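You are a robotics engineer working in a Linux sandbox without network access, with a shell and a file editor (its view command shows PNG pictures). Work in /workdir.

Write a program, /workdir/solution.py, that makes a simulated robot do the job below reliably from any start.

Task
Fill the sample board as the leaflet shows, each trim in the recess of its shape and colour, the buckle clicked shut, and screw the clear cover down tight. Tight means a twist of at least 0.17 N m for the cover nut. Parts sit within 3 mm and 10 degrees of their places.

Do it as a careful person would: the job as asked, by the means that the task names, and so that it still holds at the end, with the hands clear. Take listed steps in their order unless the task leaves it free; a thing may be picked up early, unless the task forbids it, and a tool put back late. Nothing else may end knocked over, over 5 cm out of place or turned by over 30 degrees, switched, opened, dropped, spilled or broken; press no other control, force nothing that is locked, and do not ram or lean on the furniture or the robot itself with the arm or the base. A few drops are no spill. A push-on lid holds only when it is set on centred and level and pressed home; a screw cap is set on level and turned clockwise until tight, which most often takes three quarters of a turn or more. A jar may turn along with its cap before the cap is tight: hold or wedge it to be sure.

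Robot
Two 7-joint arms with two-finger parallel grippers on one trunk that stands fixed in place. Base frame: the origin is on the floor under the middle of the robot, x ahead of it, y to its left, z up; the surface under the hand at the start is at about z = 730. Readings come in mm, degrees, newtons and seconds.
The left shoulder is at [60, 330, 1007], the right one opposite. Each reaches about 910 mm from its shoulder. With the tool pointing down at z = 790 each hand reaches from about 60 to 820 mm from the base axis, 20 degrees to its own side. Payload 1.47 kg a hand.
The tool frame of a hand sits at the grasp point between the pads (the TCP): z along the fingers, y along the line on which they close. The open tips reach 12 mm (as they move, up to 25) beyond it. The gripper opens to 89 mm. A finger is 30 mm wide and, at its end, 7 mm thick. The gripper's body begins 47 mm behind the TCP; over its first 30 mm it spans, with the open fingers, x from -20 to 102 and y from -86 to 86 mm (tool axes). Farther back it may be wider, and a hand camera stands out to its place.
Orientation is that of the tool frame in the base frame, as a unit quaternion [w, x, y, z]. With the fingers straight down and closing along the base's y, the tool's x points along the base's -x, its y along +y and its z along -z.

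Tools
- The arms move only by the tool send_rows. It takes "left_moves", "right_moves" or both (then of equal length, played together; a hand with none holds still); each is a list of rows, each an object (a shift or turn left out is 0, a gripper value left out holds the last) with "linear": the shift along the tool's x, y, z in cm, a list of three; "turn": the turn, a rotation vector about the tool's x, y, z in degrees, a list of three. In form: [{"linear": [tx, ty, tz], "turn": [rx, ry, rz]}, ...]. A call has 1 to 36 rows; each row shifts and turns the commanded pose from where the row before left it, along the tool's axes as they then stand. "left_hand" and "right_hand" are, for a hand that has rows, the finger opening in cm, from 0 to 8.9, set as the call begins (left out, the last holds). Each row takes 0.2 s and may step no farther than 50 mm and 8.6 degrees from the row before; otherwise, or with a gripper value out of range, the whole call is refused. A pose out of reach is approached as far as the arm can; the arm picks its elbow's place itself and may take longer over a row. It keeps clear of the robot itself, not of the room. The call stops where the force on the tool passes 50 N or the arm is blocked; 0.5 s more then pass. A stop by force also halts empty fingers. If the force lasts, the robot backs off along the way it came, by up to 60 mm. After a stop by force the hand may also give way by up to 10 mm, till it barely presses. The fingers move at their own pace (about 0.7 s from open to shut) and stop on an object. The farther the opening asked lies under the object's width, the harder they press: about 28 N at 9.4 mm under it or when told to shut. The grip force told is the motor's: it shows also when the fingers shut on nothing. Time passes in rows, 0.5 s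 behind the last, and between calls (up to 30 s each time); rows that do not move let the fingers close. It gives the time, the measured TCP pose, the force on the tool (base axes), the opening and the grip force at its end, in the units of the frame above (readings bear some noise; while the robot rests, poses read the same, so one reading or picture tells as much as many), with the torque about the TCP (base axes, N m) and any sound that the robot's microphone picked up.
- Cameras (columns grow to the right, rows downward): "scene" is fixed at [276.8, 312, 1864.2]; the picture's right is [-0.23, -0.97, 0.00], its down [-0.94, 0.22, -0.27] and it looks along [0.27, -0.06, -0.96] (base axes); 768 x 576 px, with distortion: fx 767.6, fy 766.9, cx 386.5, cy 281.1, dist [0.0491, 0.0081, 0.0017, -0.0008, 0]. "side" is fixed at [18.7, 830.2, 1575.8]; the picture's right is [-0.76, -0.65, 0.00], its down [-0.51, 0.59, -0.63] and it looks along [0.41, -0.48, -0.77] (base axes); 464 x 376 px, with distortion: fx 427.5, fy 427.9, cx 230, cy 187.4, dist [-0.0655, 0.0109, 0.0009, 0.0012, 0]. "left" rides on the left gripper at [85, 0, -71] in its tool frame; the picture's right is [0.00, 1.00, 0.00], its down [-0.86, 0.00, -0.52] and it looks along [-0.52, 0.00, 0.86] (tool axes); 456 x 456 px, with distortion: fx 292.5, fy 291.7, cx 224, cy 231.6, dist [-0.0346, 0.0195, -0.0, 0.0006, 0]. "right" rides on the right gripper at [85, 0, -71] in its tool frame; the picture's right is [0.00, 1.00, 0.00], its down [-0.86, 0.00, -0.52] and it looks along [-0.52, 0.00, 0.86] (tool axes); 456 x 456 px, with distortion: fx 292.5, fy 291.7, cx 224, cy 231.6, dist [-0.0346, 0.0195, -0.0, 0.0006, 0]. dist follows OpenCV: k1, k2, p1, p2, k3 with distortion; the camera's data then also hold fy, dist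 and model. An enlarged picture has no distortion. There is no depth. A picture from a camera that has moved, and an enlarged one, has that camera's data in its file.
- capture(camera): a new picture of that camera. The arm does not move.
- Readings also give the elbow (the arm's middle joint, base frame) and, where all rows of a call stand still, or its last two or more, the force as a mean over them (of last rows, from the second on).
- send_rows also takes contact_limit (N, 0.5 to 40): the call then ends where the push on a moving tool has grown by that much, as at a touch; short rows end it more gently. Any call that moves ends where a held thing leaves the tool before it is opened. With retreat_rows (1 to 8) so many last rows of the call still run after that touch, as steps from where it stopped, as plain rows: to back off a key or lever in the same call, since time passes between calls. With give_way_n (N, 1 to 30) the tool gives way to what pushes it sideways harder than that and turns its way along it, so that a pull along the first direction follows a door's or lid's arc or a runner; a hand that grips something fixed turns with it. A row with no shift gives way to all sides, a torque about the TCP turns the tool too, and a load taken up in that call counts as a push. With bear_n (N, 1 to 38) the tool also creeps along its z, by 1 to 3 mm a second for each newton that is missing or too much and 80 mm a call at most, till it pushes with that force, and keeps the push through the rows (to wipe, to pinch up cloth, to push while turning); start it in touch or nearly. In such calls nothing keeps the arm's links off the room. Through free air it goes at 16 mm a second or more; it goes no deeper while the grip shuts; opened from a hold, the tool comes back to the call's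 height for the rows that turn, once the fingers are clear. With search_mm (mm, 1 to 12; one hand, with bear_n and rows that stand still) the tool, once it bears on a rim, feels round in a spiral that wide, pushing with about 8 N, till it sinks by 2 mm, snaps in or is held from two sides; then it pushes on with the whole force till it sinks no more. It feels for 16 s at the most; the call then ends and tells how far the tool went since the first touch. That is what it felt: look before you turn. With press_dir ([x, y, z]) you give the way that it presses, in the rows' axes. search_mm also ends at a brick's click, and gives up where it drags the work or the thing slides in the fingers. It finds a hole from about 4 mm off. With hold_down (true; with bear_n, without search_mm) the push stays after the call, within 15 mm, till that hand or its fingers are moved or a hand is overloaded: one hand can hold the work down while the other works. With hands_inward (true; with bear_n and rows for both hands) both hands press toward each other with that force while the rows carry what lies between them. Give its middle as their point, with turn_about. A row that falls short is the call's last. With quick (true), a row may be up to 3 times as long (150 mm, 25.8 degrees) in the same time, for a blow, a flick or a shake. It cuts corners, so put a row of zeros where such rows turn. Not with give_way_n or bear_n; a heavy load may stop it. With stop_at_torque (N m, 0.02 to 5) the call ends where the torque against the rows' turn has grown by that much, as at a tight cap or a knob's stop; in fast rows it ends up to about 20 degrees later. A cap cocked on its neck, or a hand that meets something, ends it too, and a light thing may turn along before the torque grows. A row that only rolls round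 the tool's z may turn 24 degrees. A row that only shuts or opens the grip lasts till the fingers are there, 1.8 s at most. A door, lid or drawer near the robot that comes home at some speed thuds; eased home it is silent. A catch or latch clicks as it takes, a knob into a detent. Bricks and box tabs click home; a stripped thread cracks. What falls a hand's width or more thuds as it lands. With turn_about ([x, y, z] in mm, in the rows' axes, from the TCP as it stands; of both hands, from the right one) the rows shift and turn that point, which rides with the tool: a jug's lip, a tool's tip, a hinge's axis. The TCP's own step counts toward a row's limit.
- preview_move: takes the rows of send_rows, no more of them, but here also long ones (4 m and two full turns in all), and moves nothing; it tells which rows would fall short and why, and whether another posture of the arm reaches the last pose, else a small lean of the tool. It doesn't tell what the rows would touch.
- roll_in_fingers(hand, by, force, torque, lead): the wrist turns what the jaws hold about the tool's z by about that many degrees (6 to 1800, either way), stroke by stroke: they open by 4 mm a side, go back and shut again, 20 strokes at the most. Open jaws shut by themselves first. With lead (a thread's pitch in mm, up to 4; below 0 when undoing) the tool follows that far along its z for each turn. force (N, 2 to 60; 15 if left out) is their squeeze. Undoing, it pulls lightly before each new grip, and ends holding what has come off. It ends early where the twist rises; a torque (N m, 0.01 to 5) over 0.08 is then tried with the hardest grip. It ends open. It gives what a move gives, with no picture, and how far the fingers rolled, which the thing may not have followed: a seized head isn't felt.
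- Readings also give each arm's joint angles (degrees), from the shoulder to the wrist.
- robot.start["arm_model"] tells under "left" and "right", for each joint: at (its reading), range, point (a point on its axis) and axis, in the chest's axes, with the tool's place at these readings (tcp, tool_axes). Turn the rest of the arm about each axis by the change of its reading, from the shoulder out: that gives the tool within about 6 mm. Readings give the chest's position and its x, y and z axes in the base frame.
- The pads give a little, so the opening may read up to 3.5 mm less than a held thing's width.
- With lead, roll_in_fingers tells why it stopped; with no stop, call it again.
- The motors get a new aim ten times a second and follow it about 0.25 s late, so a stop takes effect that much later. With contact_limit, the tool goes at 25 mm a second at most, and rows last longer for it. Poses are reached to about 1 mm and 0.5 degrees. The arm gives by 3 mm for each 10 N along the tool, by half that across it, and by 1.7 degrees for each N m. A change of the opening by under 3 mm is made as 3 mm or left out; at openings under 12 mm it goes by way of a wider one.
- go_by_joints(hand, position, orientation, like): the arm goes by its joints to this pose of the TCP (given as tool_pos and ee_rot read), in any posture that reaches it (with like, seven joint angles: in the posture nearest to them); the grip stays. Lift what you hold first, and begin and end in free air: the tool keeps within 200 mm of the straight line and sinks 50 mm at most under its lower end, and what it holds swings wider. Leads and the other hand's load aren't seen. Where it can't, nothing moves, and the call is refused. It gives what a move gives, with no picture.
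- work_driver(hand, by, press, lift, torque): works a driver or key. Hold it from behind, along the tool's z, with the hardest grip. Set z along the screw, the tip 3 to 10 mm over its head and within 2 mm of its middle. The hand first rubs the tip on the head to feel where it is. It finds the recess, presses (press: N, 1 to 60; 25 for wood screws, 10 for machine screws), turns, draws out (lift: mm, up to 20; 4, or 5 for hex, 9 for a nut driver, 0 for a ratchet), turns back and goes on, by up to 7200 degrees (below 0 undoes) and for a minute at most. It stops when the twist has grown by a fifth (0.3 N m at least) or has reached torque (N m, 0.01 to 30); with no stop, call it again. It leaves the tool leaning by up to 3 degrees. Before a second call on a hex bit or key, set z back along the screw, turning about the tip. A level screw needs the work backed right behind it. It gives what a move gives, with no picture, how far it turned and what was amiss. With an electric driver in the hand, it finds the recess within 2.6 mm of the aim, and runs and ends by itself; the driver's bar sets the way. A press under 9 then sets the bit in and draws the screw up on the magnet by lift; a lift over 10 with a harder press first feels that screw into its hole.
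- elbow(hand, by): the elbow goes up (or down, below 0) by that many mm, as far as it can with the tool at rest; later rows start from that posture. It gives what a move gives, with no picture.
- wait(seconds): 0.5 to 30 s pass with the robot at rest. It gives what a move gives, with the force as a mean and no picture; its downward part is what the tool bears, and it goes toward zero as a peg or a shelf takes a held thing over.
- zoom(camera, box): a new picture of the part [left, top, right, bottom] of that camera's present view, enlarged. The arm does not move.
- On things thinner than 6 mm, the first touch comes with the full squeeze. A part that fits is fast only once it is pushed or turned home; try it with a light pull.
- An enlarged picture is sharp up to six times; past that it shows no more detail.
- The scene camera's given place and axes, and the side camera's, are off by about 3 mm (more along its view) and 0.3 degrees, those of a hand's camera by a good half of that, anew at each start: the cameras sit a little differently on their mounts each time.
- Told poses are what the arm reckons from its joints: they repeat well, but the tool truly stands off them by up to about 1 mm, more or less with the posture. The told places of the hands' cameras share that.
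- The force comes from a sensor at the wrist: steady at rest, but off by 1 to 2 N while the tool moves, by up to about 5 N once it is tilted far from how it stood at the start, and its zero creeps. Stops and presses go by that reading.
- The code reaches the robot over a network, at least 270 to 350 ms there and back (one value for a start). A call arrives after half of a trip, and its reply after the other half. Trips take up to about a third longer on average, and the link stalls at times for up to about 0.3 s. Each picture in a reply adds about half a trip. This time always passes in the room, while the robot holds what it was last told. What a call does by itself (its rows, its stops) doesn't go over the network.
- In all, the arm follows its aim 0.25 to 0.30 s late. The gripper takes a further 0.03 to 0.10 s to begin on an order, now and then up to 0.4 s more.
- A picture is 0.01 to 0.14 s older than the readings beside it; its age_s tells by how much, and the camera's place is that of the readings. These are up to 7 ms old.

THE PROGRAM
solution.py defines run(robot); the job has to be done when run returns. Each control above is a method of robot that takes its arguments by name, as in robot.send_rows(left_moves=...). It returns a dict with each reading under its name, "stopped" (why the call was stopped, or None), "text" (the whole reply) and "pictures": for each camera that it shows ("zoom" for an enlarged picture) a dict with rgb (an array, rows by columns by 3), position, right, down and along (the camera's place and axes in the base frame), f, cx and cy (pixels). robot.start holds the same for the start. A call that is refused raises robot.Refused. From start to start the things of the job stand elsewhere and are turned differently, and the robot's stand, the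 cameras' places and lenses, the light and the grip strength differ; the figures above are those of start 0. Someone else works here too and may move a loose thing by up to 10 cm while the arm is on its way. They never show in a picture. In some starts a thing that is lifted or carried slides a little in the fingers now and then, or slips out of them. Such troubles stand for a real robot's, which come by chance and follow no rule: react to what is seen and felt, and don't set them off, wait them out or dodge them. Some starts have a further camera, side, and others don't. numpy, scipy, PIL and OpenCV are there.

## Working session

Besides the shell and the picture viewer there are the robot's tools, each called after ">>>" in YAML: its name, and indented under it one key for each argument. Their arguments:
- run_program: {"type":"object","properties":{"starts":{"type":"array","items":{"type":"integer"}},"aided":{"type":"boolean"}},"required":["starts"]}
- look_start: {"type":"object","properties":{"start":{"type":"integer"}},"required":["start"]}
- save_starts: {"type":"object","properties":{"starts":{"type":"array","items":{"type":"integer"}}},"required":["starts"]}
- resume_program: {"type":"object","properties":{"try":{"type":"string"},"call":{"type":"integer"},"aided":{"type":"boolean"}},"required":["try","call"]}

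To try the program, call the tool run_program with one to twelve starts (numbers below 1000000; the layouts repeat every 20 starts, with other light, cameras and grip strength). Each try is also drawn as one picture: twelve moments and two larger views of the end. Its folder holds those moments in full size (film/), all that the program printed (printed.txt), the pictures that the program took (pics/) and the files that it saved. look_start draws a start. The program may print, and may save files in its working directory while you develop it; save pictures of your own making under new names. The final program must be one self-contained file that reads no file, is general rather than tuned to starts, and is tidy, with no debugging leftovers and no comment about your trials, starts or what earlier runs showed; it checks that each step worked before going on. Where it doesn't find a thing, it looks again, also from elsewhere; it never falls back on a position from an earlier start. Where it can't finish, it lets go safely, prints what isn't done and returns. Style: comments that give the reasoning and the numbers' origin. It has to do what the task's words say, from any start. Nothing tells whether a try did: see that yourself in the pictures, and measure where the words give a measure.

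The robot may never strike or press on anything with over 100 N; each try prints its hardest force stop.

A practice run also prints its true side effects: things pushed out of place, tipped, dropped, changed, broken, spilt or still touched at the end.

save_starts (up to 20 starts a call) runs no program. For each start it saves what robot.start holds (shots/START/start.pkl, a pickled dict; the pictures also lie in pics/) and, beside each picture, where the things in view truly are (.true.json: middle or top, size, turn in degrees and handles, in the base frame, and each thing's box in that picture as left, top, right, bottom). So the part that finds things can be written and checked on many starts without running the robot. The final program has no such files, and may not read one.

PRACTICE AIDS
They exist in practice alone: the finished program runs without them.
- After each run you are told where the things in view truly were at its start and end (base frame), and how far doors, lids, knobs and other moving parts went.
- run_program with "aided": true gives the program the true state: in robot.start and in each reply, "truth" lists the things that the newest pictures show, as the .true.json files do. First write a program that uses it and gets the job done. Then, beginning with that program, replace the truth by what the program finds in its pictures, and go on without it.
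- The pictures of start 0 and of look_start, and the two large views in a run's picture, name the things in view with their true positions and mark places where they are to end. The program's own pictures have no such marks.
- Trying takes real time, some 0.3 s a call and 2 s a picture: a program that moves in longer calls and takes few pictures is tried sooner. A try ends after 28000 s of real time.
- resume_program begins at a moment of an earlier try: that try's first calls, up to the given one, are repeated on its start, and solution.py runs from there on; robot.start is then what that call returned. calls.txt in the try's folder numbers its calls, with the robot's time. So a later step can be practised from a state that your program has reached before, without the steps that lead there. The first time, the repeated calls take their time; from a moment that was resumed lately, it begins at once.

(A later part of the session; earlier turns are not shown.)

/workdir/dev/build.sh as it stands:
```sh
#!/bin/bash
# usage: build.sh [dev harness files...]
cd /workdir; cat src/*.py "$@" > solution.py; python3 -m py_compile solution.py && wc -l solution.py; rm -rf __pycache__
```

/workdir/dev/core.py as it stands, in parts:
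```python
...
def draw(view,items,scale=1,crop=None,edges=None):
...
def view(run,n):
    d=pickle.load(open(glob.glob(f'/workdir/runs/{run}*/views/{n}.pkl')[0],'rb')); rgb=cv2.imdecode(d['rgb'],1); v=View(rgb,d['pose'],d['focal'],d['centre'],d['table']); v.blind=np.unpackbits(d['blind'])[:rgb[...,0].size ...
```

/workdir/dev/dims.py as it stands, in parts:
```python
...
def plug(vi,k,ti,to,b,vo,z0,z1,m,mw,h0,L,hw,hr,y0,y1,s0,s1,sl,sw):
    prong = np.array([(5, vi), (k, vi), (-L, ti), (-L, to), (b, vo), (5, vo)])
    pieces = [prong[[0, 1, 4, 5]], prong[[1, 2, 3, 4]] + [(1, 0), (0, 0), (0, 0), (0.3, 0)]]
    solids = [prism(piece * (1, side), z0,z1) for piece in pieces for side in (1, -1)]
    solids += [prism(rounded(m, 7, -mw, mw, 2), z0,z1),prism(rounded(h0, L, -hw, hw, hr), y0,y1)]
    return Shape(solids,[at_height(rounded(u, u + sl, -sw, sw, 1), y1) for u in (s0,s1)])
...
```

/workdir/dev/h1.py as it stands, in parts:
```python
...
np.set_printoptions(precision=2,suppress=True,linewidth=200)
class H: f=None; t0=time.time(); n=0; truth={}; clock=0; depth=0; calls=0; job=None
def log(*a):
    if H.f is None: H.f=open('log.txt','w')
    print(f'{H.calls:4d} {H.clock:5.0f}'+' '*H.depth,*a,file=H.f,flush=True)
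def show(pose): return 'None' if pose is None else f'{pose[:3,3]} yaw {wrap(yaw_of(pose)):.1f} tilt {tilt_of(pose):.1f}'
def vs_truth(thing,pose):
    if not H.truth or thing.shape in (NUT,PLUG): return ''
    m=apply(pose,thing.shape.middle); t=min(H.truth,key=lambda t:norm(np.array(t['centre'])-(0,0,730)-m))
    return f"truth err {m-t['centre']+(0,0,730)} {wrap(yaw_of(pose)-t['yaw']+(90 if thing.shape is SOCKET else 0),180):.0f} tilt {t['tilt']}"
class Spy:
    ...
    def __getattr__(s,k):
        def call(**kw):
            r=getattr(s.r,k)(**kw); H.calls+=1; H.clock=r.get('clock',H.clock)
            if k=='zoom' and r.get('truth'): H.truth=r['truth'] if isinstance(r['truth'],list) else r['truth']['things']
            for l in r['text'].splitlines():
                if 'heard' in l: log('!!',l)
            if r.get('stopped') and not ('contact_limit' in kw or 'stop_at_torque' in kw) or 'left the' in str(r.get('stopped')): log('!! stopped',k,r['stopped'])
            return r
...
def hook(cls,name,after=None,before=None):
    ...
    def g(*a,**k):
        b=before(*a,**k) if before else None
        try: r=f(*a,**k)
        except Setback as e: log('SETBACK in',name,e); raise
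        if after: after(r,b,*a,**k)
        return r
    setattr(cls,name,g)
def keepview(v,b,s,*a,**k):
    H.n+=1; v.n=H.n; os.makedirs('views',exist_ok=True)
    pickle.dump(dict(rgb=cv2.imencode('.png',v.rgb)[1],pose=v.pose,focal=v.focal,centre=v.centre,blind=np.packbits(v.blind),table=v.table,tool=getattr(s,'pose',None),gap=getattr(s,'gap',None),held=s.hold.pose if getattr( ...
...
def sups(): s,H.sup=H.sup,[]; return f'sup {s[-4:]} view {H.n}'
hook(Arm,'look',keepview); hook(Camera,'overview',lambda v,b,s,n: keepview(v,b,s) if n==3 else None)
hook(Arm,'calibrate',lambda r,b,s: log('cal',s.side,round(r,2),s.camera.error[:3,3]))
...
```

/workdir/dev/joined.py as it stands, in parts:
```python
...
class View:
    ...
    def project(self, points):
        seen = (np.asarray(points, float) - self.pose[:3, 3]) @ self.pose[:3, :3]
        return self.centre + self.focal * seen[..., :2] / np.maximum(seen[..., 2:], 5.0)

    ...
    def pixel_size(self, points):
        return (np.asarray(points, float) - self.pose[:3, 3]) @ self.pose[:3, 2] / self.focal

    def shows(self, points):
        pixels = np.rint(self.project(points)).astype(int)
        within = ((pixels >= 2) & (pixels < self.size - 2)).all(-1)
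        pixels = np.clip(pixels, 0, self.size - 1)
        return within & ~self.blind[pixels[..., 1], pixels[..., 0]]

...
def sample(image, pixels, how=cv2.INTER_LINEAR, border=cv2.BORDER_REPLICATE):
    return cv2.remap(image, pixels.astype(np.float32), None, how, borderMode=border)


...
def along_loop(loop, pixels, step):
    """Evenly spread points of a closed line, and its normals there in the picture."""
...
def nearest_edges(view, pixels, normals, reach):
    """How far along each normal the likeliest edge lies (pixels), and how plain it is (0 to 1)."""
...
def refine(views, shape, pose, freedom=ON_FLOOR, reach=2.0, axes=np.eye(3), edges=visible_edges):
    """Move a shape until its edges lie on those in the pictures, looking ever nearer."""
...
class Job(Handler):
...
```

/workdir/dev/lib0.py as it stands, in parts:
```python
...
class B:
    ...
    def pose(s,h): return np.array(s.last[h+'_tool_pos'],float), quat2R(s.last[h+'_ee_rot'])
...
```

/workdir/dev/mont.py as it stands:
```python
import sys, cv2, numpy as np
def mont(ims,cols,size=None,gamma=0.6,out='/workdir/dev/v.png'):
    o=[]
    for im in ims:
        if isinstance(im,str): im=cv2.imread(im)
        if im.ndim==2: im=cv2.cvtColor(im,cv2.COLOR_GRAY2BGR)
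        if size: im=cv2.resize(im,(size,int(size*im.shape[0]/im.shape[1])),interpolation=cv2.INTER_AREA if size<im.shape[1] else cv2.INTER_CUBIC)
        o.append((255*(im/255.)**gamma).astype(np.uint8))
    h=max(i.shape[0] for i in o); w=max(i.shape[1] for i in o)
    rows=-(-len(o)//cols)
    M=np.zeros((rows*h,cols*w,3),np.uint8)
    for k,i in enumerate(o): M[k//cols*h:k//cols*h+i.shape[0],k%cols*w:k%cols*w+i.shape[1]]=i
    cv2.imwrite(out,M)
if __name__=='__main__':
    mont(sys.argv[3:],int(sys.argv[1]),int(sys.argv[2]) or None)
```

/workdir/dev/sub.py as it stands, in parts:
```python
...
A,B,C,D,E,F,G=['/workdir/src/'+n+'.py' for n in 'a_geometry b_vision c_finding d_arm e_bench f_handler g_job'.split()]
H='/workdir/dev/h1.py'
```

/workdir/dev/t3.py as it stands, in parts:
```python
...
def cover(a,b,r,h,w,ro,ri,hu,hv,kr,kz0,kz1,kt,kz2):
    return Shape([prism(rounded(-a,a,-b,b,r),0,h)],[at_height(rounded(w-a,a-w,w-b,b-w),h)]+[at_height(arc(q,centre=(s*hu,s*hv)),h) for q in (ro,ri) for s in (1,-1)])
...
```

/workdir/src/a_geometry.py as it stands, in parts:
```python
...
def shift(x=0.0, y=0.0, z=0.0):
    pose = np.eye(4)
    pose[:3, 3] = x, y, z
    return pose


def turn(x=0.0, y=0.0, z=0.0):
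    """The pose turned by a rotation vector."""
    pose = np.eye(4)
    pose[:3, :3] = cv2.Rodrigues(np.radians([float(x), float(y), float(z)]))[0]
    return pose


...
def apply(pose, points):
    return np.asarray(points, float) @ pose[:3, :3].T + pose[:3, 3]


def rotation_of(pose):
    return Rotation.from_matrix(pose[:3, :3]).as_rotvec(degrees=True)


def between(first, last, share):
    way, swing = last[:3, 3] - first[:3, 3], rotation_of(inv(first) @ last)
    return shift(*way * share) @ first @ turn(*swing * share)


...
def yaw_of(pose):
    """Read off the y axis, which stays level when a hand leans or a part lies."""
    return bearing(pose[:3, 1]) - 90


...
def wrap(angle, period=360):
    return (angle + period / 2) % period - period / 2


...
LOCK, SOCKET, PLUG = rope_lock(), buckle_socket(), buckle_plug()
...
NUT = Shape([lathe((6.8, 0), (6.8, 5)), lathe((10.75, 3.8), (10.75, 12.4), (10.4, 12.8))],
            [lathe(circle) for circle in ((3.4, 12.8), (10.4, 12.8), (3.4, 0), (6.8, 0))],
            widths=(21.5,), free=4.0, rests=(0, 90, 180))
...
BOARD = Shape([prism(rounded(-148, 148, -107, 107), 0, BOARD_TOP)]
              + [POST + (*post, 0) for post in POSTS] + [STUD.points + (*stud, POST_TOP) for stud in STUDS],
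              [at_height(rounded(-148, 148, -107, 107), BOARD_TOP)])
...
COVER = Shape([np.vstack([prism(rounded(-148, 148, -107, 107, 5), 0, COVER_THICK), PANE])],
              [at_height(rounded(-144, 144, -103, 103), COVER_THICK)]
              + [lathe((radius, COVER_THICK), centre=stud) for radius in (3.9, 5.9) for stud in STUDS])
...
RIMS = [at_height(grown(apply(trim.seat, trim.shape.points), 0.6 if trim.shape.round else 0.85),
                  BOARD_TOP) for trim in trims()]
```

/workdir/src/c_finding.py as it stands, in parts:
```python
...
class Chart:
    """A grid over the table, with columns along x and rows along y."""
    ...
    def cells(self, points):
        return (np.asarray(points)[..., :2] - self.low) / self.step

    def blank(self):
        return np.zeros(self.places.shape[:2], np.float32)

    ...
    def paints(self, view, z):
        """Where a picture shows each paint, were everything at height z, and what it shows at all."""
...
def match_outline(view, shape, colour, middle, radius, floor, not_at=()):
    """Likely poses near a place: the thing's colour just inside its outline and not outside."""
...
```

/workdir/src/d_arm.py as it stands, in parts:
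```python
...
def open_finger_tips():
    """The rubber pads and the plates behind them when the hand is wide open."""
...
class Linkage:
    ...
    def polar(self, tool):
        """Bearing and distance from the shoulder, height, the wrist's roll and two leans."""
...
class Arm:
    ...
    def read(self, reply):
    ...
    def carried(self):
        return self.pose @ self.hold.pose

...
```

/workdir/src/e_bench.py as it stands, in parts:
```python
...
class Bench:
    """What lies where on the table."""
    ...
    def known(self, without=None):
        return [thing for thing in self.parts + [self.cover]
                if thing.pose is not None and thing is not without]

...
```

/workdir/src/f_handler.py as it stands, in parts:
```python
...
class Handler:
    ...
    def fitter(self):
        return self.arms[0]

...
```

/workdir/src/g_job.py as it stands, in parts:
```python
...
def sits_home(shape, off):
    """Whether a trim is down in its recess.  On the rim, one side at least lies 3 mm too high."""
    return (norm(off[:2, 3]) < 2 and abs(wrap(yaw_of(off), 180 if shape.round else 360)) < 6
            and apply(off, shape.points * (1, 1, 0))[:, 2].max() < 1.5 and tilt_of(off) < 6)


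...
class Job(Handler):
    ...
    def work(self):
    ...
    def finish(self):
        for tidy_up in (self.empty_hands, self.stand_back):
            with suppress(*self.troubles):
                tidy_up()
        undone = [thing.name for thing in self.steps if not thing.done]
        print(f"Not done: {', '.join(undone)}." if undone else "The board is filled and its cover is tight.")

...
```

```bash
cd /workdir && df -h . | tail -1; du -sh runs; python3 - <<'E'
s=open('/workdir/dev/h1.py').read()
s=s[:s.index("hook(Arm,'look',keepview)")]
s=s.replace("class H: f=None;","class H: spent={}; f=None;")
s=s.replace("            r=getattr(s.r,k)(**kw);","            t=time.time(); r=getattr(s.r,k)(**kw); H.spent[k]=H.spent.get(k,0)+time.time()-t; H.last=r;")
s=s.replace("if thing.shape in (NUT,PLUG)","if thing.shape in (NUT,PLUG,COVER)").replace("thing.shape in (NUT,PLUG):","thing.shape in (NUT,PLUG,COVER):")
s=s.replace("except Setback as e: log('SETBACK in',name,e); raise","except Setback as e:\n            if not hasattr(e,'logged'): e.logged=1; log('!! SETBACK in',name,e,sups())\n            raise")
s+='''_print=print
def print(*a,**k):
    _print(*a,**k)
    if 'file' not in k and str(a[0]).strip(): log('!! PRINT',*a)
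hook(Arm,'look',keepview); hook(Camera,'overview',lambda v,b,s,n: keepview(v,b,s) if n==3 else None)
hook(Arm,'calibrate',lambda r,b,s: log('cal',s.side,round(r,2),s.camera.error[:3,3]))
hook(Arm,'raise_elbow',lambda r,b,s: log('elbow',b.round(),'->',s.joints.round()) if b is not s.joints and abs(s.joints[2])>30 else None,lambda s:s.joints)
hook(Handler,'__init__',lambda r,b,s,robot: setattr(H,'job',s))
hook(Bench,'recheck',lambda r,b,s,v: log('recheck lost',[t.name for t in b if t.pose is None],'board',s.board is not None),lambda s,v:s.known())
hook(Bench,'survey',lambda r,b,s,v: log('survey',show(s.board),'missing',[p.name for p in s.parts+[s.cover] if p.pose is None],sups()))
hook(Handler,'measure_board',lambda r,b,s: log('board',show(s.bench.board),sups()))
hook(Handler,'track_board',lambda r,b,s,V: log('  track',apply(s.bench.board@inv(b),s.fitter.pose[:3,3])-s.fitter.pose[:3,3],round(yaw_of(s.bench.board)-yaw_of(b),2),sups()),lambda s,*a:s.bench.board)
hook(Handler,'locate',lambda r,b,s,V,t: log(' locate',t.name,show(t.pose),'moved',t.middle-b,vs_truth(t,t.pose),sups()),lambda s,V,t:t.middle)
hook(Handler,'take',lambda r,b,s,c: log(' take',c.thing.name,c.arm.side,'polar',c.arm.linkage.polar(c.tool).round(),'gap',round(c.gap),c.arm.gap,H.last[c.arm.side+'_grip_force'],'N held',c.arm.hold.pose[:3,3],'to',show(c.goal),sups()))
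hook(Handler,'see_hold',lambda r,b,s,arm: log('  hold',(arm.hold.pose-b)[:3,3],rotation_of(arm.hold.pose@inv(b)),vs_truth(arm.hold.thing,arm.carried()),sups()),lambda s,arm:arm.hold.pose)
hook(Handler,'lower',lambda r,b,s,arm,pose,*a,**k: log('  lower',(inv(pose)@arm.carried())[:3,3],round(wrap(yaw_of(arm.carried())-yaw_of(pose)),1),'F',arm.force))
hook(Handler,'empty_hands',lambda r,b,s: log('emptied',b) if b else None,lambda s:[(a.hold.thing.name,a.gap) for a in s.arms if a.hold])
hook(Job,'is_seated',lambda r,b,s,t,*a: log('SEATED' if r else '!! NOT seated',t.name,show(inv(s.bench.board@t.seat)@t.pose),vs_truth(t,t.pose),sups()))
hook(Job,'plug_offset',lambda r,b,s: log('plug offset',round(r,2),'gap before',b,show(inv(s.bench.socket.pose)@s.bench.plug.pose),sups()),lambda s:(H.squeezed if hasattr(H,'squeezed') else None))
hook(Arm,'grip',None,lambda s,g: setattr(H,'squeezed',(s.gap,H.last.get(s.side+'_grip_force'),s.force)))
hook(Job,'start_plug',lambda r,b,s,p: log('pushed',(inv(s.bench.socket.pose)@s.fitter.pose)[:3,3]-(38.3,0,0),s.fitter.force,s.fitter.stopped))
hook(Job,'measure_cover',lambda r,b,s: log('cover',show(s.bench.cover.pose),'rel',show(inv(s.bench.board)@s.bench.cover.pose),sups()))
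hook(Job,'grip_nut',lambda r,b,s,n,roll: log('  nut',n.pose[:3,3]-(s.bench.board@n.seat)[:3,3],roll,'preload',round(r,2),s.fitter.gap,sups()))
hook(Job,'turn_nut',lambda r,b,s,*a: log('  turn',a,r,round(b-s.fitter.linkage.polar(s.fitter.pose)[3]),H.squeezed),lambda s,*a:s.fitter.linkage.polar(s.fitter.pose)[3])
hook(Job,'set_on_stud',lambda r,b,s,n: log('on stud',n.pose[:3,3]-(s.bench.board@n.seat)[:3,3],sups()))
for _n in ('seat_trim','shut_buckle','lay_cover','screw_down','check_trims'): hook(Job,_n,lambda r,b,s,*a,_n=_n: log('DONE',_n,*[t.name for t in a]) if _n!='seat_trim' else None)
_fit_in_recess=fit_in_recess
def fit_in_recess(V,shape,seat):
    f=_fit_in_recess(V,shape,seat)
    if sys._getframe(1).f_code.co_name=='check_trims': log('  check',show(inv(seat)@f.pose),round(f.support,2),sits_home(shape,inv(seat)@f.pose))
    return f
def prepare(job): pass
def run(robot):
    try:
        job=Job(Spy(robot)); prepare(job)
        try: job.work()
        finally: job.finish()
    except Exception: log('!!',traceback.format_exc())
    log('real',round(time.time()-H.t0),{k:round(v) for k,v in H.spent.items()},'cpu',round(time.process_time()))
'''
open('/workdir/dev/h1.py','w').write(s)
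E
cat > dev/e2.py <<'E'
def prepare(job):
    b=job.bench
    job.steps={t:(f,[o for o in before if o in (b.socket,b.plug,b.cover)]) for t,(f,before) in job.steps.items() if t not in b.trims or t is b.socket}
    job.check_trims=job.measure_board
TRIES=3
E
cat > dev/lg.sh <<'E'
#!/bin/bash
# usage: lg.sh run [grep pattern] [width]
for f in /workdir/runs/$1*/log.txt; do echo "== $(basename $(dirname $f))"; grep -E "${2:-.}" $f | sed 's/  */ /g; s/\[ /[/g; s/ \]/]/g; s/np.float64//g; s/array//g' | cut -c1-${3:-190}; done
E
chmod +x dev/lg.sh; dev/build.sh dev/h1.py dev/e2.py
```

```text
/dev/vda        252G  2.7G   79G   4% /
1.1G	runs
1947 solution.py
```

>>> run_program:
  starts: [0]

```text
start 0: the program ran to its end; ended at 238 s after 109 calls; force stops 0; side effects: none; picture: runs/021_start0/film.png
truly, at the start (base frame, mm): sample rope lock middle [346.0, 138.0, 736.0], turned -75.0 degrees; sample rope lock middle [406.0, 9.0, 736.0], turned 149.0 degrees; sample rope lock middle [334.0, 34.0, 736.0], turned -130.0 degrees; sample rope lock middle [524.0, -184.0, 736.0], turned 56.0 degrees; sample rope lock middle [738.0, 49.0, 736.0], turned 119.0 degrees; narrow ladder buckle middle [508.0, -7.0, 753.0], turned -88.0 degrees; medium ladder buckle middle [510.0, -67.0, 753.0], turned -88.0 degrees; wide ladder buckle middle [506.0, 68.0, 753.0], turned -88.0 degrees; narrow strap ring middle [571.0, 79.0, 752.0], turned -88.0 degrees; medium strap ring middle [575.0, -66.0, 752.0], turned -88.0 degrees; wide strap ring middle [573.0, 9.0, 752.0], turned -88.0 degrees; barrel toggle middle [443.0, -93.0, 743.0], turned -92.0 degrees; barrel toggle middle [312.0, 226.0, 743.0], turned 136.0 degrees; barrel toggle middle [367.0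, -145.0, 743.0], turned 98.0 degrees; buckle socket middle [396.0, -77.0, 737.0], turned 11.0 degrees; board cover middle [539.0, 604.0, 743.0], turned 3.0 degrees
truly, at the end (base frame, mm): sample rope lock middle [346.0, 138.0, 736.0], turned -75.0 degrees; sample rope lock middle [406.0, 9.0, 736.0], turned 149.0 degrees; sample rope lock middle [334.0, 34.0, 736.0], turned -130.0 degrees; sample rope lock middle [524.0, -184.0, 736.0], turned 56.0 degrees; sample rope lock middle [738.0, 49.0, 736.0], turned 119.0 degrees; narrow ladder buckle middle [508.0, -7.0, 753.0], turned -88.0 degrees; medium ladder buckle middle [510.0, -67.0, 753.0], turned -88.0 degrees; wide ladder buckle middle [506.0, 68.0, 753.0], turned -88.0 degrees; narrow strap ring middle [571.0, 79.0, 752.0], turned -88.0 degrees; medium strap ring middle [575.0, -66.0, 752.0], turned -88.0 degrees; wide strap ring middle [573.0, 9.0, 752.0], turned -88.0 degrees; barrel toggle middle [443.0, -93.0, 743.0], turned -92.0 degrees; barrel toggle middle [312.0, 226.0, 743.0], turned 136.0 degrees; barrel toggle middle [367.0, -145.0, 743.0], turned 98.0 degrees; buckle socket middle [458.0, 258.0, 749.0], turned 0.0 degrees; board cover middle [539.0, 604.0, 743.0], turned 3.0 degrees
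Setback with the buckle plug: the buckle plug has slipped.
Setback with the buckle plug: the buckle plug has slipped.
Setback with the buckle plug: the buckle plug is not where it was.
Not done: buckle plug, cover, far cover nut, near cover nut.
```

```bash
cd /workdir && dev/lg.sh 021
```

```text
== 021_start0
 2 0 cal left 0.99 [1.5 0.94 -5.78]
 5 7 cal right 1.0 [-0.55 -0.69 0.08]
 15 13 recheck lost [] board False
 15 13 survey [520.68 301.47 2.76] yaw -90.1 tilt 0.0 missing [] sup [0.81, 0.8, 0.73, 0.68] view 5
 25 50 board [514.93 298.71 -0.02] yaw -90.1 tilt 0.0 sup [0.97, 0.97] view 7
 35 59 recheck lost [] board True
 35 59 survey [514.93 298.71 -0.02] yaw -90.1 tilt 0.0 missing [] sup [0.79, 0.8, 0.72, 0.68] view 8
 40 95 locate buckle socket [395.31 -77.42 -0.95] yaw -78.7 tilt 0.0 moved [-0.49 -0.46 -0.6] sup [0.67, 0.71, 0.78, 0.73] view 10
 45 104 take buckle socket left polar [-51. 528. 28. 242. -0. 0.] gap 52 40.1 28.0 N held [0.85 -0. 28.84] to [456.84 256.83 11.98] yaw -90.1 tilt 0.0 sup [0.88] view 11
 47 108 track [0.26 0.51 0.03] -0.01 sup [0.91] view 12
 48 108 hold [-0.24 -0.04 0.01] [0.09 0.06 0.11] sup [0.8] view 13
 50 113 lower [0.31 0.3 2.35] -0.2 F [-0.3 0.2 0.4]
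 53 118 lower [-0.09 0.3 2.25] -0.2 F [0.2 -0.1 0.3]
 56 123 lower [-0.6 -0.4 -0.65] 0.4 F [-0.6 0. 0.3]
 61 130 track [-0.15 -0.2 -0.41] 0.06 sup [0.88] view 15
 61 130 SEATED buckle socket [-0.04 0.87 0.07] yaw 0.2 tilt 0.4 sup [0.73] view 15
 65 141 locate buckle plug [634.51 -68.38 17.85] yaw -88.3 tilt 0.0 moved [2.8 -1.67 -1.15] sup [0.39, 0.59, 0.51, 0.52] view 17
 70 150 !! SETBACK in take the buckle plug has slipped sup [0.48] view 18
 70 150 !! PRINT Setback with the buckle plug: the buckle plug has slipped.
 70 150 emptied [('buckle plug', 19.9)]
 81 160 recheck lost [] board True
 81 160 survey [514.99 299.08 -0.41] yaw -90.1 tilt 0.0 missing [] sup [0.76] view 19
 86 184 locate buckle plug [634.47 -68.21 17.85] yaw -88.3 tilt 2.3 moved [2.79 -1.35 -1.15] sup [0.42, 0.59, 0.4, 0.5] view 21
 91 194 !! SETBACK in take the buckle plug has slipped sup [0.5] view 22
 91 194 !! PRINT Setback with the buckle plug: the buckle plug has slipped.
 91 194 emptied [('buckle plug', 19.9)]
 102 203 recheck lost [] board True
 102 203 survey [514.99 299.08 -0.41] yaw -90.1 tilt 0.0 missing [] sup [0.78] view 23
 107 227 !! SETBACK in locate the buckle plug is not where it was sup [0.48, 0.62, 0.48, 0.51] view 25
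 107 227 !! PRINT Setback with the buckle plug: the buckle plug is not where it was.
 109 238 !! PRINT Not done: buckle plug, cover, far cover nut, near cover nut.
 109 238 real 218 {'zoom': 50, 'go_by_joints': 5, 'send_rows': 105} cpu 55
```

```bash
cd /workdir && cat > dev/vw.py <<'E'
# usage: vw.py run name n1 n2 ... : draws views with the named thing's pose as known at the time
exec(open('/workdir/dev/core.py').read())
run,name=sys.argv[1:3]; b=Bench(); T={t.name:t for t in b.parts+[b.cover]}; ims=[]
for n in sys.argv[3:]:
    v=view(run,n); p=v.d['poses'].get(name)
    if v.d['held'] is not None: p=v.d['tool']@v.d['held']
    it=[(T[name].shape,p)] if p is not None and name in T else []
    ims.append(draw(v,it,456/v.size[1] if v.size[1]<1000 else .4))
mont(ims,min(len(ims),3),gamma=1)
E
python3 dev/vw.py 021 "buckle plug" 16 17 18 12 13 15
```

```text
(no output)
```

View /workdir/dev/v.png

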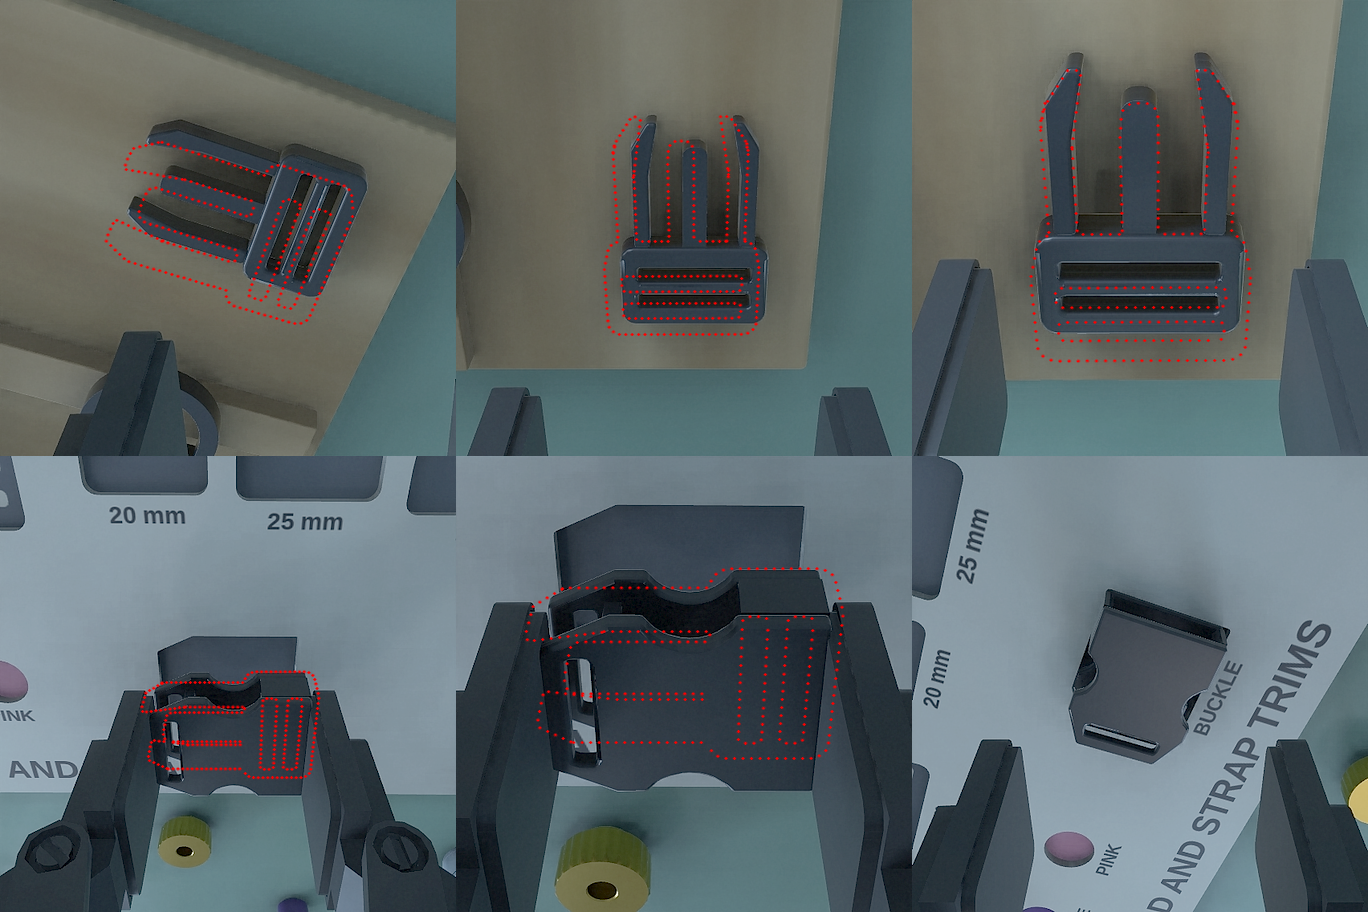

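```bash
cd /workdir && cat > dev/d4.py <<'E'
exec(open('/workdir/dev/core.py').read())
V=[view('021',n) for n in (16,17)]; p=V[0].d['poses']['buckle plug']; ims=[]
for v in V:
    F=match_outline(v,PLUG,'black',p[:2,3],14,19)
    for f in F: print(show(f.pose),round(f.support,2))
    c=Chart(p[:2,3],50); P,seen=c.paints(v,22); print(v.table)
    ims.append(cv2.resize(np.uint8(np.dstack([P['black'],P['table'],P['wood']]))*255,(400,400),interpolation=0))
mont(ims,2,gamma=1)
E
python3 dev/d4.py
```

```text
[635.71 -66.71  19.  ] yaw -90.0 tilt 0.0 0.39
[639.71 -72.71  19.  ] yaw 80.0 tilt 0.0 0.36
[635.71 -71.71  19.  ] yaw 100.0 tilt 0.0 0.34
[627.71 -76.71  19.  ] yaw 10.0 tilt 0.0 0.24
[-0.47  4.11  0.04]
[633.71 -68.71  19.  ] yaw -90.0 tilt 0.0 0.59
[635.71 -54.71  19.  ] yaw 80.0 tilt 0.0 0.3
[628.71 -70.71  19.  ] yaw -180.0 tilt 0.0 0.26
[637.71 -76.71  19.  ] yaw 0.0 tilt 0.0 0.25
[-0.48  4.2   0.04]
```

View /workdir/dev/v.png

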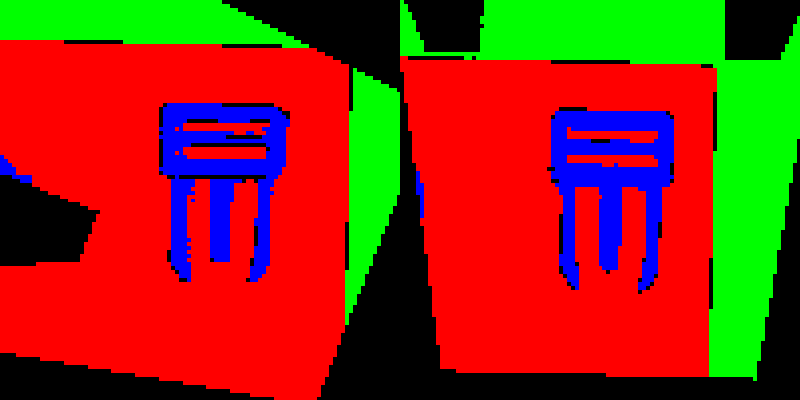

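```bash
cd /workdir && cat > dev/d5.py <<'E'
exec(open('/workdir/dev/core.py').read())
ims=[]
def ortho(v,pose,z,items,half=26,step=.1):
    c=Chart(np.zeros(2),half,step); P=apply(pose,np.dstack([c.places,c.blank()+z]).reshape(-1,3)).reshape(*c.places.shape[:2],3)
    im=(255*(sample(v.rgb,v.project(P))/255.)**.6).astype(np.uint8)[:,:,::-1].copy()
    for pts,col in items:
        for u in c.cells(pts): cv2.circle(im,tuple(np.rint(u).astype(int)),1,col,-1)
    return im[::-1]
seat=shift(42,-58,12); rim=apply(inv(seat),RIMS[11]); rim=along_loop(rim,rim[:,:2],1)[0]
out=SOCKET.marks[0]; out=along_loop(out,out[:,:2],1)[0]
for run,n in (('021',12),('020',113),('020',73)):
    v=view(run,n); B=view(run,n+1).d['board']; ims.append(ortho(v,B@seat,3,[(rim,(0,0,255))]))
for run,n in (('021',14),('021',15)):
    v=view(run,n); B=view(run,16).d['board']; ims.append(ortho(v,B@seat,3,[(rim,(0,0,255))]))
v=view('021',13); ims.append(draw(v,[(SOCKET,v.d['tool']@v.d['held'])],521/456))
mont(ims,3,gamma=1)
E
python3 dev/d5.py
```

```text
(no output)
```

View /workdir/dev/v.png

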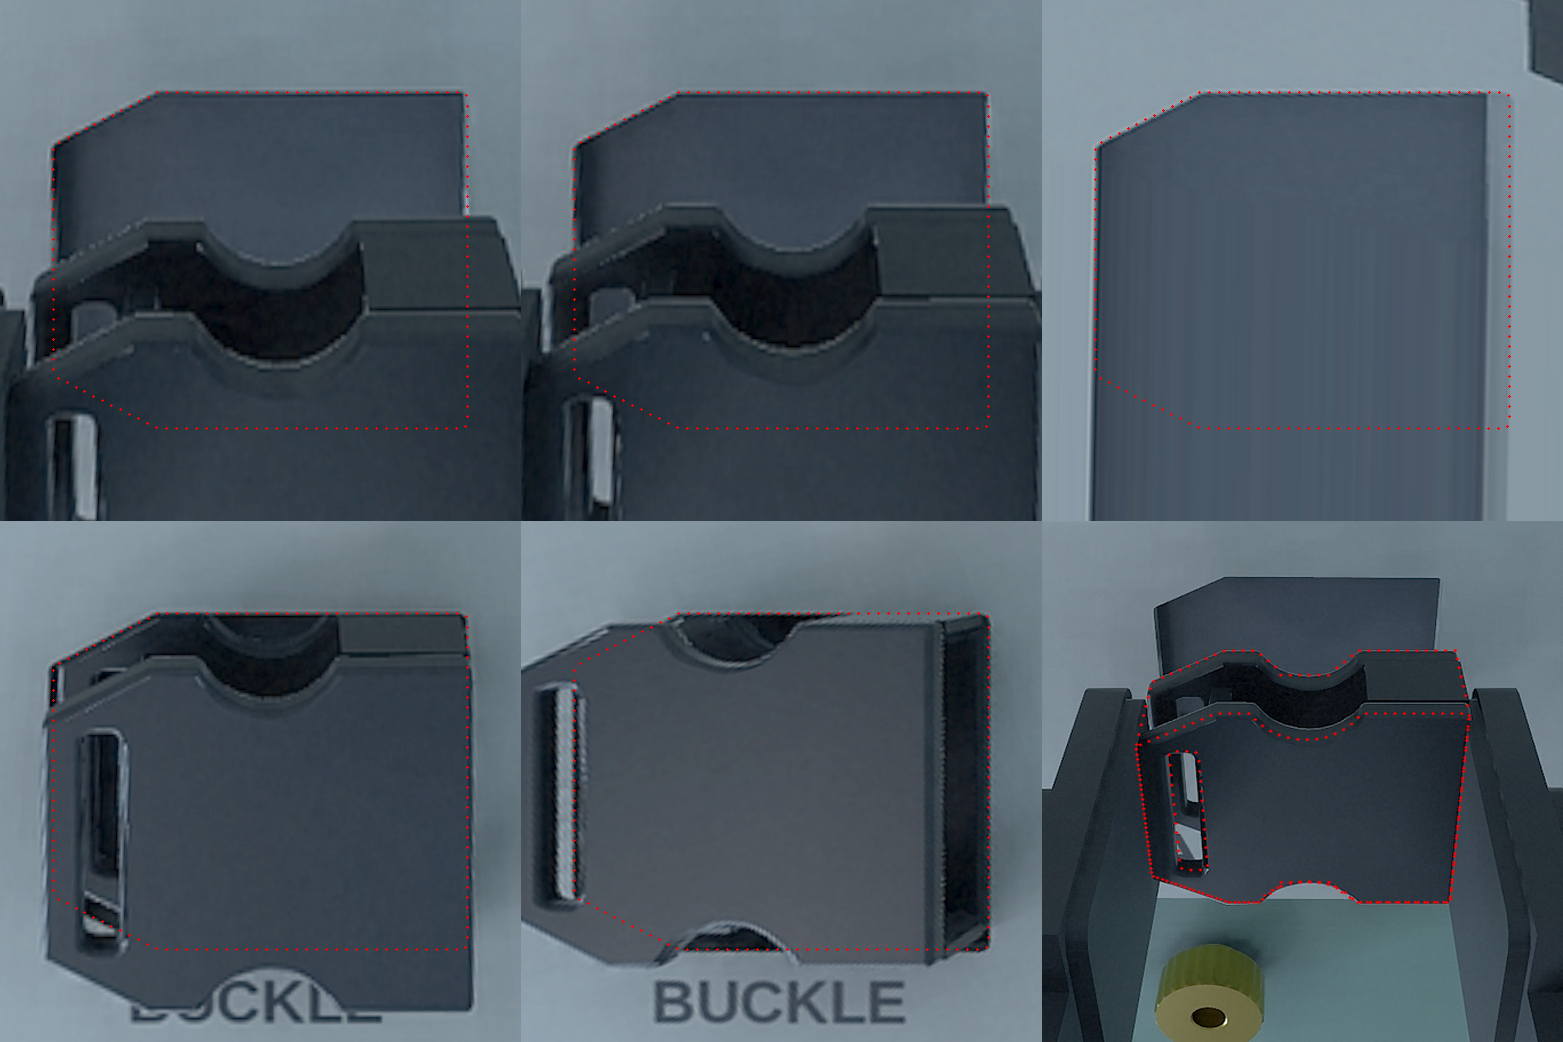

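```bash
cd /workdir && grep -h " take" runs/020_start0/log.txt | sed 's/  */ /g; s/polar.*gap//; s/held.*//' | tr '\n' ';'; cat > dev/d6.py <<'E'
exec(open('/workdir/dev/core.py').read())
V=[view('021',n) for n in (9,10,11)]; p=V[2].d['poses']['buckle socket']
f=refine(V,SOCKET,p,(3,3,3,0,0,5),1.); print(show(f.pose),f.support)
mont([draw(V[0],[(SOCKET,f.pose)],crop=(apply(p,SOCKET.middle),28,800)),draw(V[2],[(SOCKET,f.pose)],crop=(apply(p,SOCKET.middle),28,800))],2,gamma=.8)
E
python3 dev/d6.py
```

```text
 46 100 take blue rope lock  54.1 41.6 ; 61 128 take blue rope lock  49.3 36.9 ; 81 167 take green rope lock  49.3 36.9 ; 101 209 take yellow rope lock  49.3 36.9 ; 120 246 take red rope lock  49.3 36.9 ; 139 282 take white rope lock  49.3 36.9 ; 158 316 take 38 mm strap ring  45.5 33.2 ; 177 348 take 25 mm strap ring  39.0 26.8 ; 196 379 take 25 mm strap ring  39.0 27.2 ; 215 409 take 20 mm strap ring  36.5 24.3 ; 234 441 take 38 mm ladder buckle  54.900000000000006 42.8 ; 255 490 SETBACK in take the 38 mm ladder buckle is not in the hand as it should be; 318 630 take 38 mm ladder buckle  54.900000000000006 42.8 ; 333 661 take 25 mm ladder buckle  47.75 35.5 ; 352 697 take 20 mm ladder buckle  45.0 32.9 ; 371 735 take buckle socket  51.7 40.1 ; 390 770 take buckle socket  44.0 32.9 ; 410 814 take pink toggle  27.0 14.8 ; 430 864 take purple toggle  27.0 14.8 ; 449 898 take purple toggle  27.0 14.8 ; 468 941 take orange toggle  27.0 14.8 ;[395.25 -77.39  -0.87] yaw -78.9 tilt 0.0 0.7544983390250699
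```

View /workdir/dev/v.png

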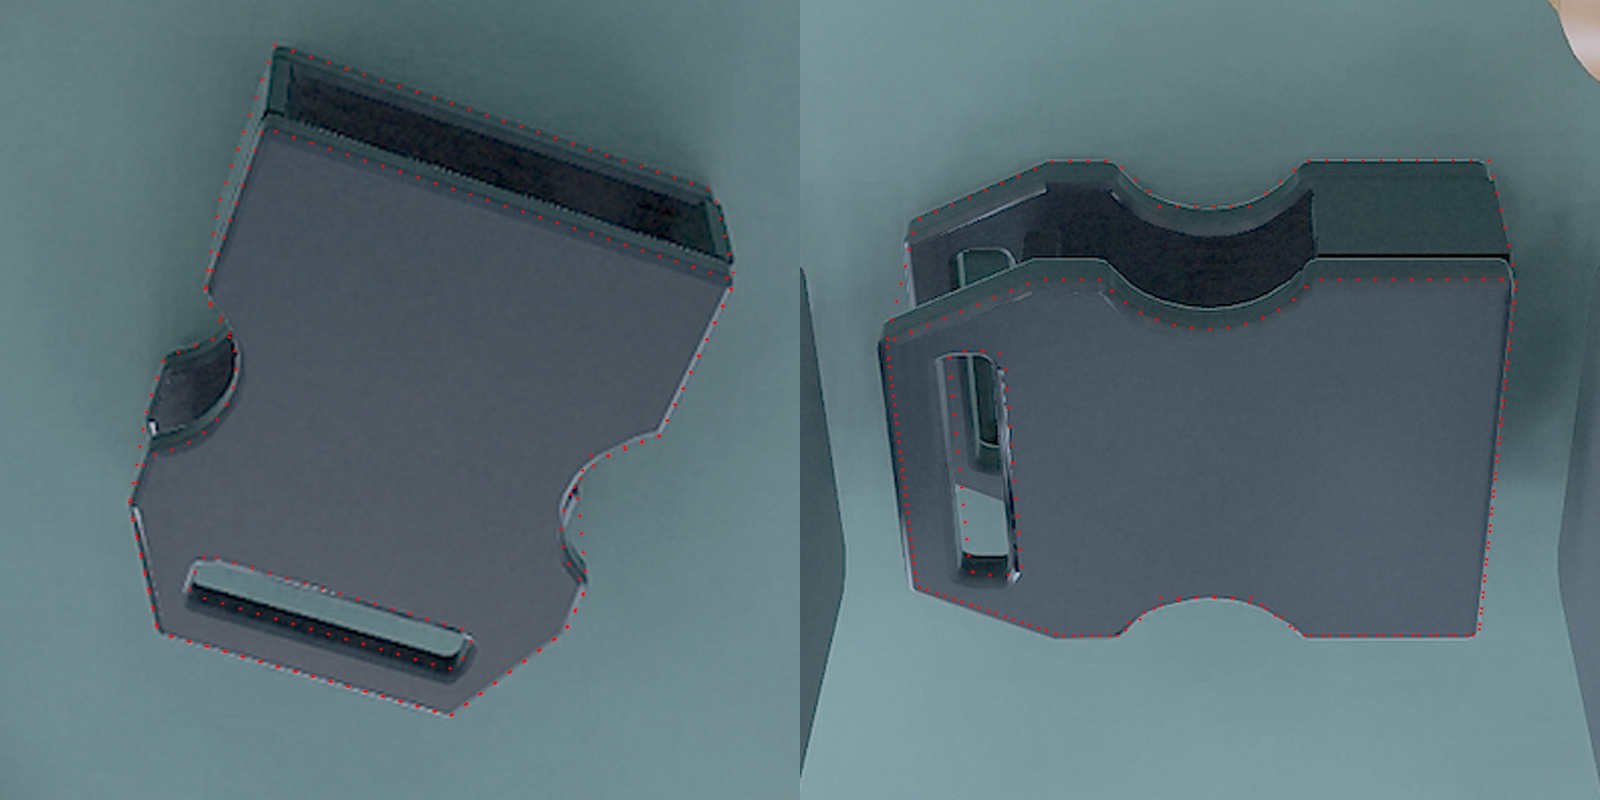

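```bash
cd /workdir && cat > dev/d7.py <<'E'
exec(open('/workdir/dev/core.py').read())
run='021'; W=[view(run,n) for n in (6,7)]; B=view(run,8).d['board']
def fix(v,w): 
    v=view(*v); T=v.d['tool']; v.pose=T@shift(z=8)@turn(*w)@shift(z=-8)@inv(T)@v.pose; return v
F=[refine([v],BOARD,B,(9,9,1,0,0,3),2.).pose for v in W]
for f in F: print(show(f))
for v in W: f=refine([v],BOARD,B,(9,9,9,3,3,3),2.).pose; print('free',show(f),rotation_of(f@inv(B))@v.d['tool'][:3,:3]); f=refine([v],BOARD,B,(9,9,9,0,0,3),2.,edges=recess_edges).pose; print('recess',show(f))
Bm=between(*F,.5); d=W[1].d['tool'][:3,:3].T@(Bm[:3,3]-F[1][:3,3]); w=np.degrees(np.cross((0,0,1),d)/(190-15-8)); print(d,w)
b=Bench(); T={t.name:t for t in b.parts}
for ww in (0*w,w):
    print([show(refine([fix((run,n),ww)],BOARD,B,(9,9,1,0,0,3),2.).pose) for n in (6,7)])
    for r,n,name in (('021',10,'buckle socket'),('020',131,'purple toggle'),('020',76,'38 mm ladder buckle'),('020',41,'white rope lock'),('020',34,'red rope lock')):
        V=[fix((r,k),ww) for k in (n-1,n)]; p=view(r,n+1).d['poses'][name]; f=refine(V,T[name].shape,p,(5,5,5,0,0,5),1.); print(name,show(f.pose),round(f.support,2))
E
python3 dev/d7.py
```

```text
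[514.86 297.58  -0.27] yaw -90.1 tilt 0.0
[515.   299.83   0.23] yaw -90.1 tilt 0.0
free [514.86 297.99  -0.29] yaw -90.1 tilt 0.2 [ 0.01  0.18 -0.  ]
recess [514.77 298.36   1.26] yaw -90.1 tilt 0.0
free [515.   299.96   0.24] yaw -90.1 tilt 0.1 [-0.01 -0.05  0.01]
recess [514.93 299.85   0.28] yaw -90.1 tilt 0.0
[-1.12 -0.    0.25] [ 0.   -0.39  0.  ]
['[514.86 297.58  -0.27] yaw -90.1 tilt 0.0', '[515.   299.83   0.23] yaw -90.1 tilt 0.0']
buckle socket [395.31 -77.42  -0.95] yaw -78.7 tilt 0.0 0.8
purple toggle [311.25 225.57  -0.68] yaw -42.8 tilt 0.0 0.91
38 mm ladder buckle [505.52  67.08  18.18] yaw -88.6 tilt 0.0 0.94
white rope lock [345.01 137.81  -0.43] yaw -75.7 tilt 0.0 0.83
red rope lock [405.64   8.19  -0.76] yaw 149.5 tilt 0.0 0.86
['[514.94 299.64  -0.31] yaw -90.1 tilt 0.0', '[514.93 297.75   0.23] yaw -90.1 tilt 0.0']
buckle socket [395.21 -77.4   -0.45] yaw -78.9 tilt 0.0 0.8
purple toggle [311.28 225.56  -0.16] yaw -43.3 tilt 0.0 0.95
38 mm ladder buckle [505.51  67.03  18.76] yaw -88.7 tilt 0.0 0.93
white rope lock [344.97 137.74   0.09] yaw -75.6 tilt 0.0 0.84
red rope lock [405.63   8.25  -0.23] yaw 149.5 tilt 0.0 0.83
```

```bash
cd /workdir && cat > dev/d8.py <<'E'
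exec(open('/workdir/dev/core.py').read())
from scipy.optimize import least_squares
run='021'; W=[view(run,n) for n in (6,7)]; B=view(run,8).d['board']
M=inv(W[0].d['tool'])@W[0].pose   # calibrated mount
Fv=[view(run,n) for n in (1,2)]
for v in Fv: v.pose=M.copy(); v.blind[:]=False; v.d['tool']=np.eye(4)
def obs(v,shape,pose,edges):
    p,n=edges(v,shape,pose); ok=v.shows(apply(pose,p)); p,n=p[ok],n[ok]; px=v.project(apply(pose,p)); o,s=nearest_edges(v,px,n,2); k=s>.6
    return p[k],n[k],(px+o[:,None]*n)[k],v
O=[obs(v,open_finger_tips(),np.eye(4),tip_edges) for v in Fv]; nb=len(O)
for v in W:
    for e in (visible_edges,recess_edges):
        O.append(obs(v,BOARD,refine([v],BOARD,B,(9,9,9,3,3,3),2.,edges=e).pose,e))
def res(x,use):
    E=M@shift(*x[:3])@turn(*x[3:6]); Bx=B@shift(*x[6:9])@turn(*x[9:12]); r=[]
    for k,(p,n,px,v) in enumerate(O):
        if k not in use: continue
        v.pose=v.d['tool']@E; P=apply(Bx,p) if k>=nb else p
        r.append(((v.project(P)-px)*n).sum(1)*v.pixel_size(P))
    return np.concatenate(r)
b=Bench(); T={t.name:t for t in b.parts}
for use in ((0,1,2,4),(0,1,3,5),range(6)):
    s=least_squares(res,np.zeros(12),loss='cauchy',f_scale=.15,args=(use,)); print(use,s.x,np.median(abs(s.fun)))
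    E=M@shift(*s.x[:3])@turn(*s.x[3:6]); o=[]
    for r,n,name in (('021',10,'buckle socket'),('020',131,'purple toggle'),('020',76,'38 mm ladder buckle'),('020',41,'white rope lock'),('020',34,'red rope lock')):
        V=[view(r,k) for k in (n-1,n)]
        for v in V: v.pose=v.d['tool']@E
        p=view(r,n+1).d['poses'][name]; f=refine(V,T[name].shape,p,(5,5,5,0,0,5),1.); o.append(f.pose[2,3])
    print(np.array(o))
E
python3 dev/d8.py
```

```text
(0, 1, 2, 4) [-0.06 -0.31  0.22 -0.2   0.01 -0.02 -0.22  0.    0.07 -0.02 -0.22  0.02] 0.0696615832387551
[-0.59 -0.26 18.61 -0.04 -0.37]
(0, 1, 3, 5) [-0.87  1.08  0.6   0.11  0.31 -0.53 -0.44 -0.07  0.73 -0.12  0.39  0.64] 0.1263385722517092
[ 0.01  0.64 19.13  0.52  0.1 ]
range(0, 6) [-0.02 -0.25  0.28 -0.19  0.   -0.01 -0.27 -0.03  0.04 -0.   -0.23  0.  ] 0.08614009796246623
[-0.55 -0.2  18.65 -0.01 -0.34]
```

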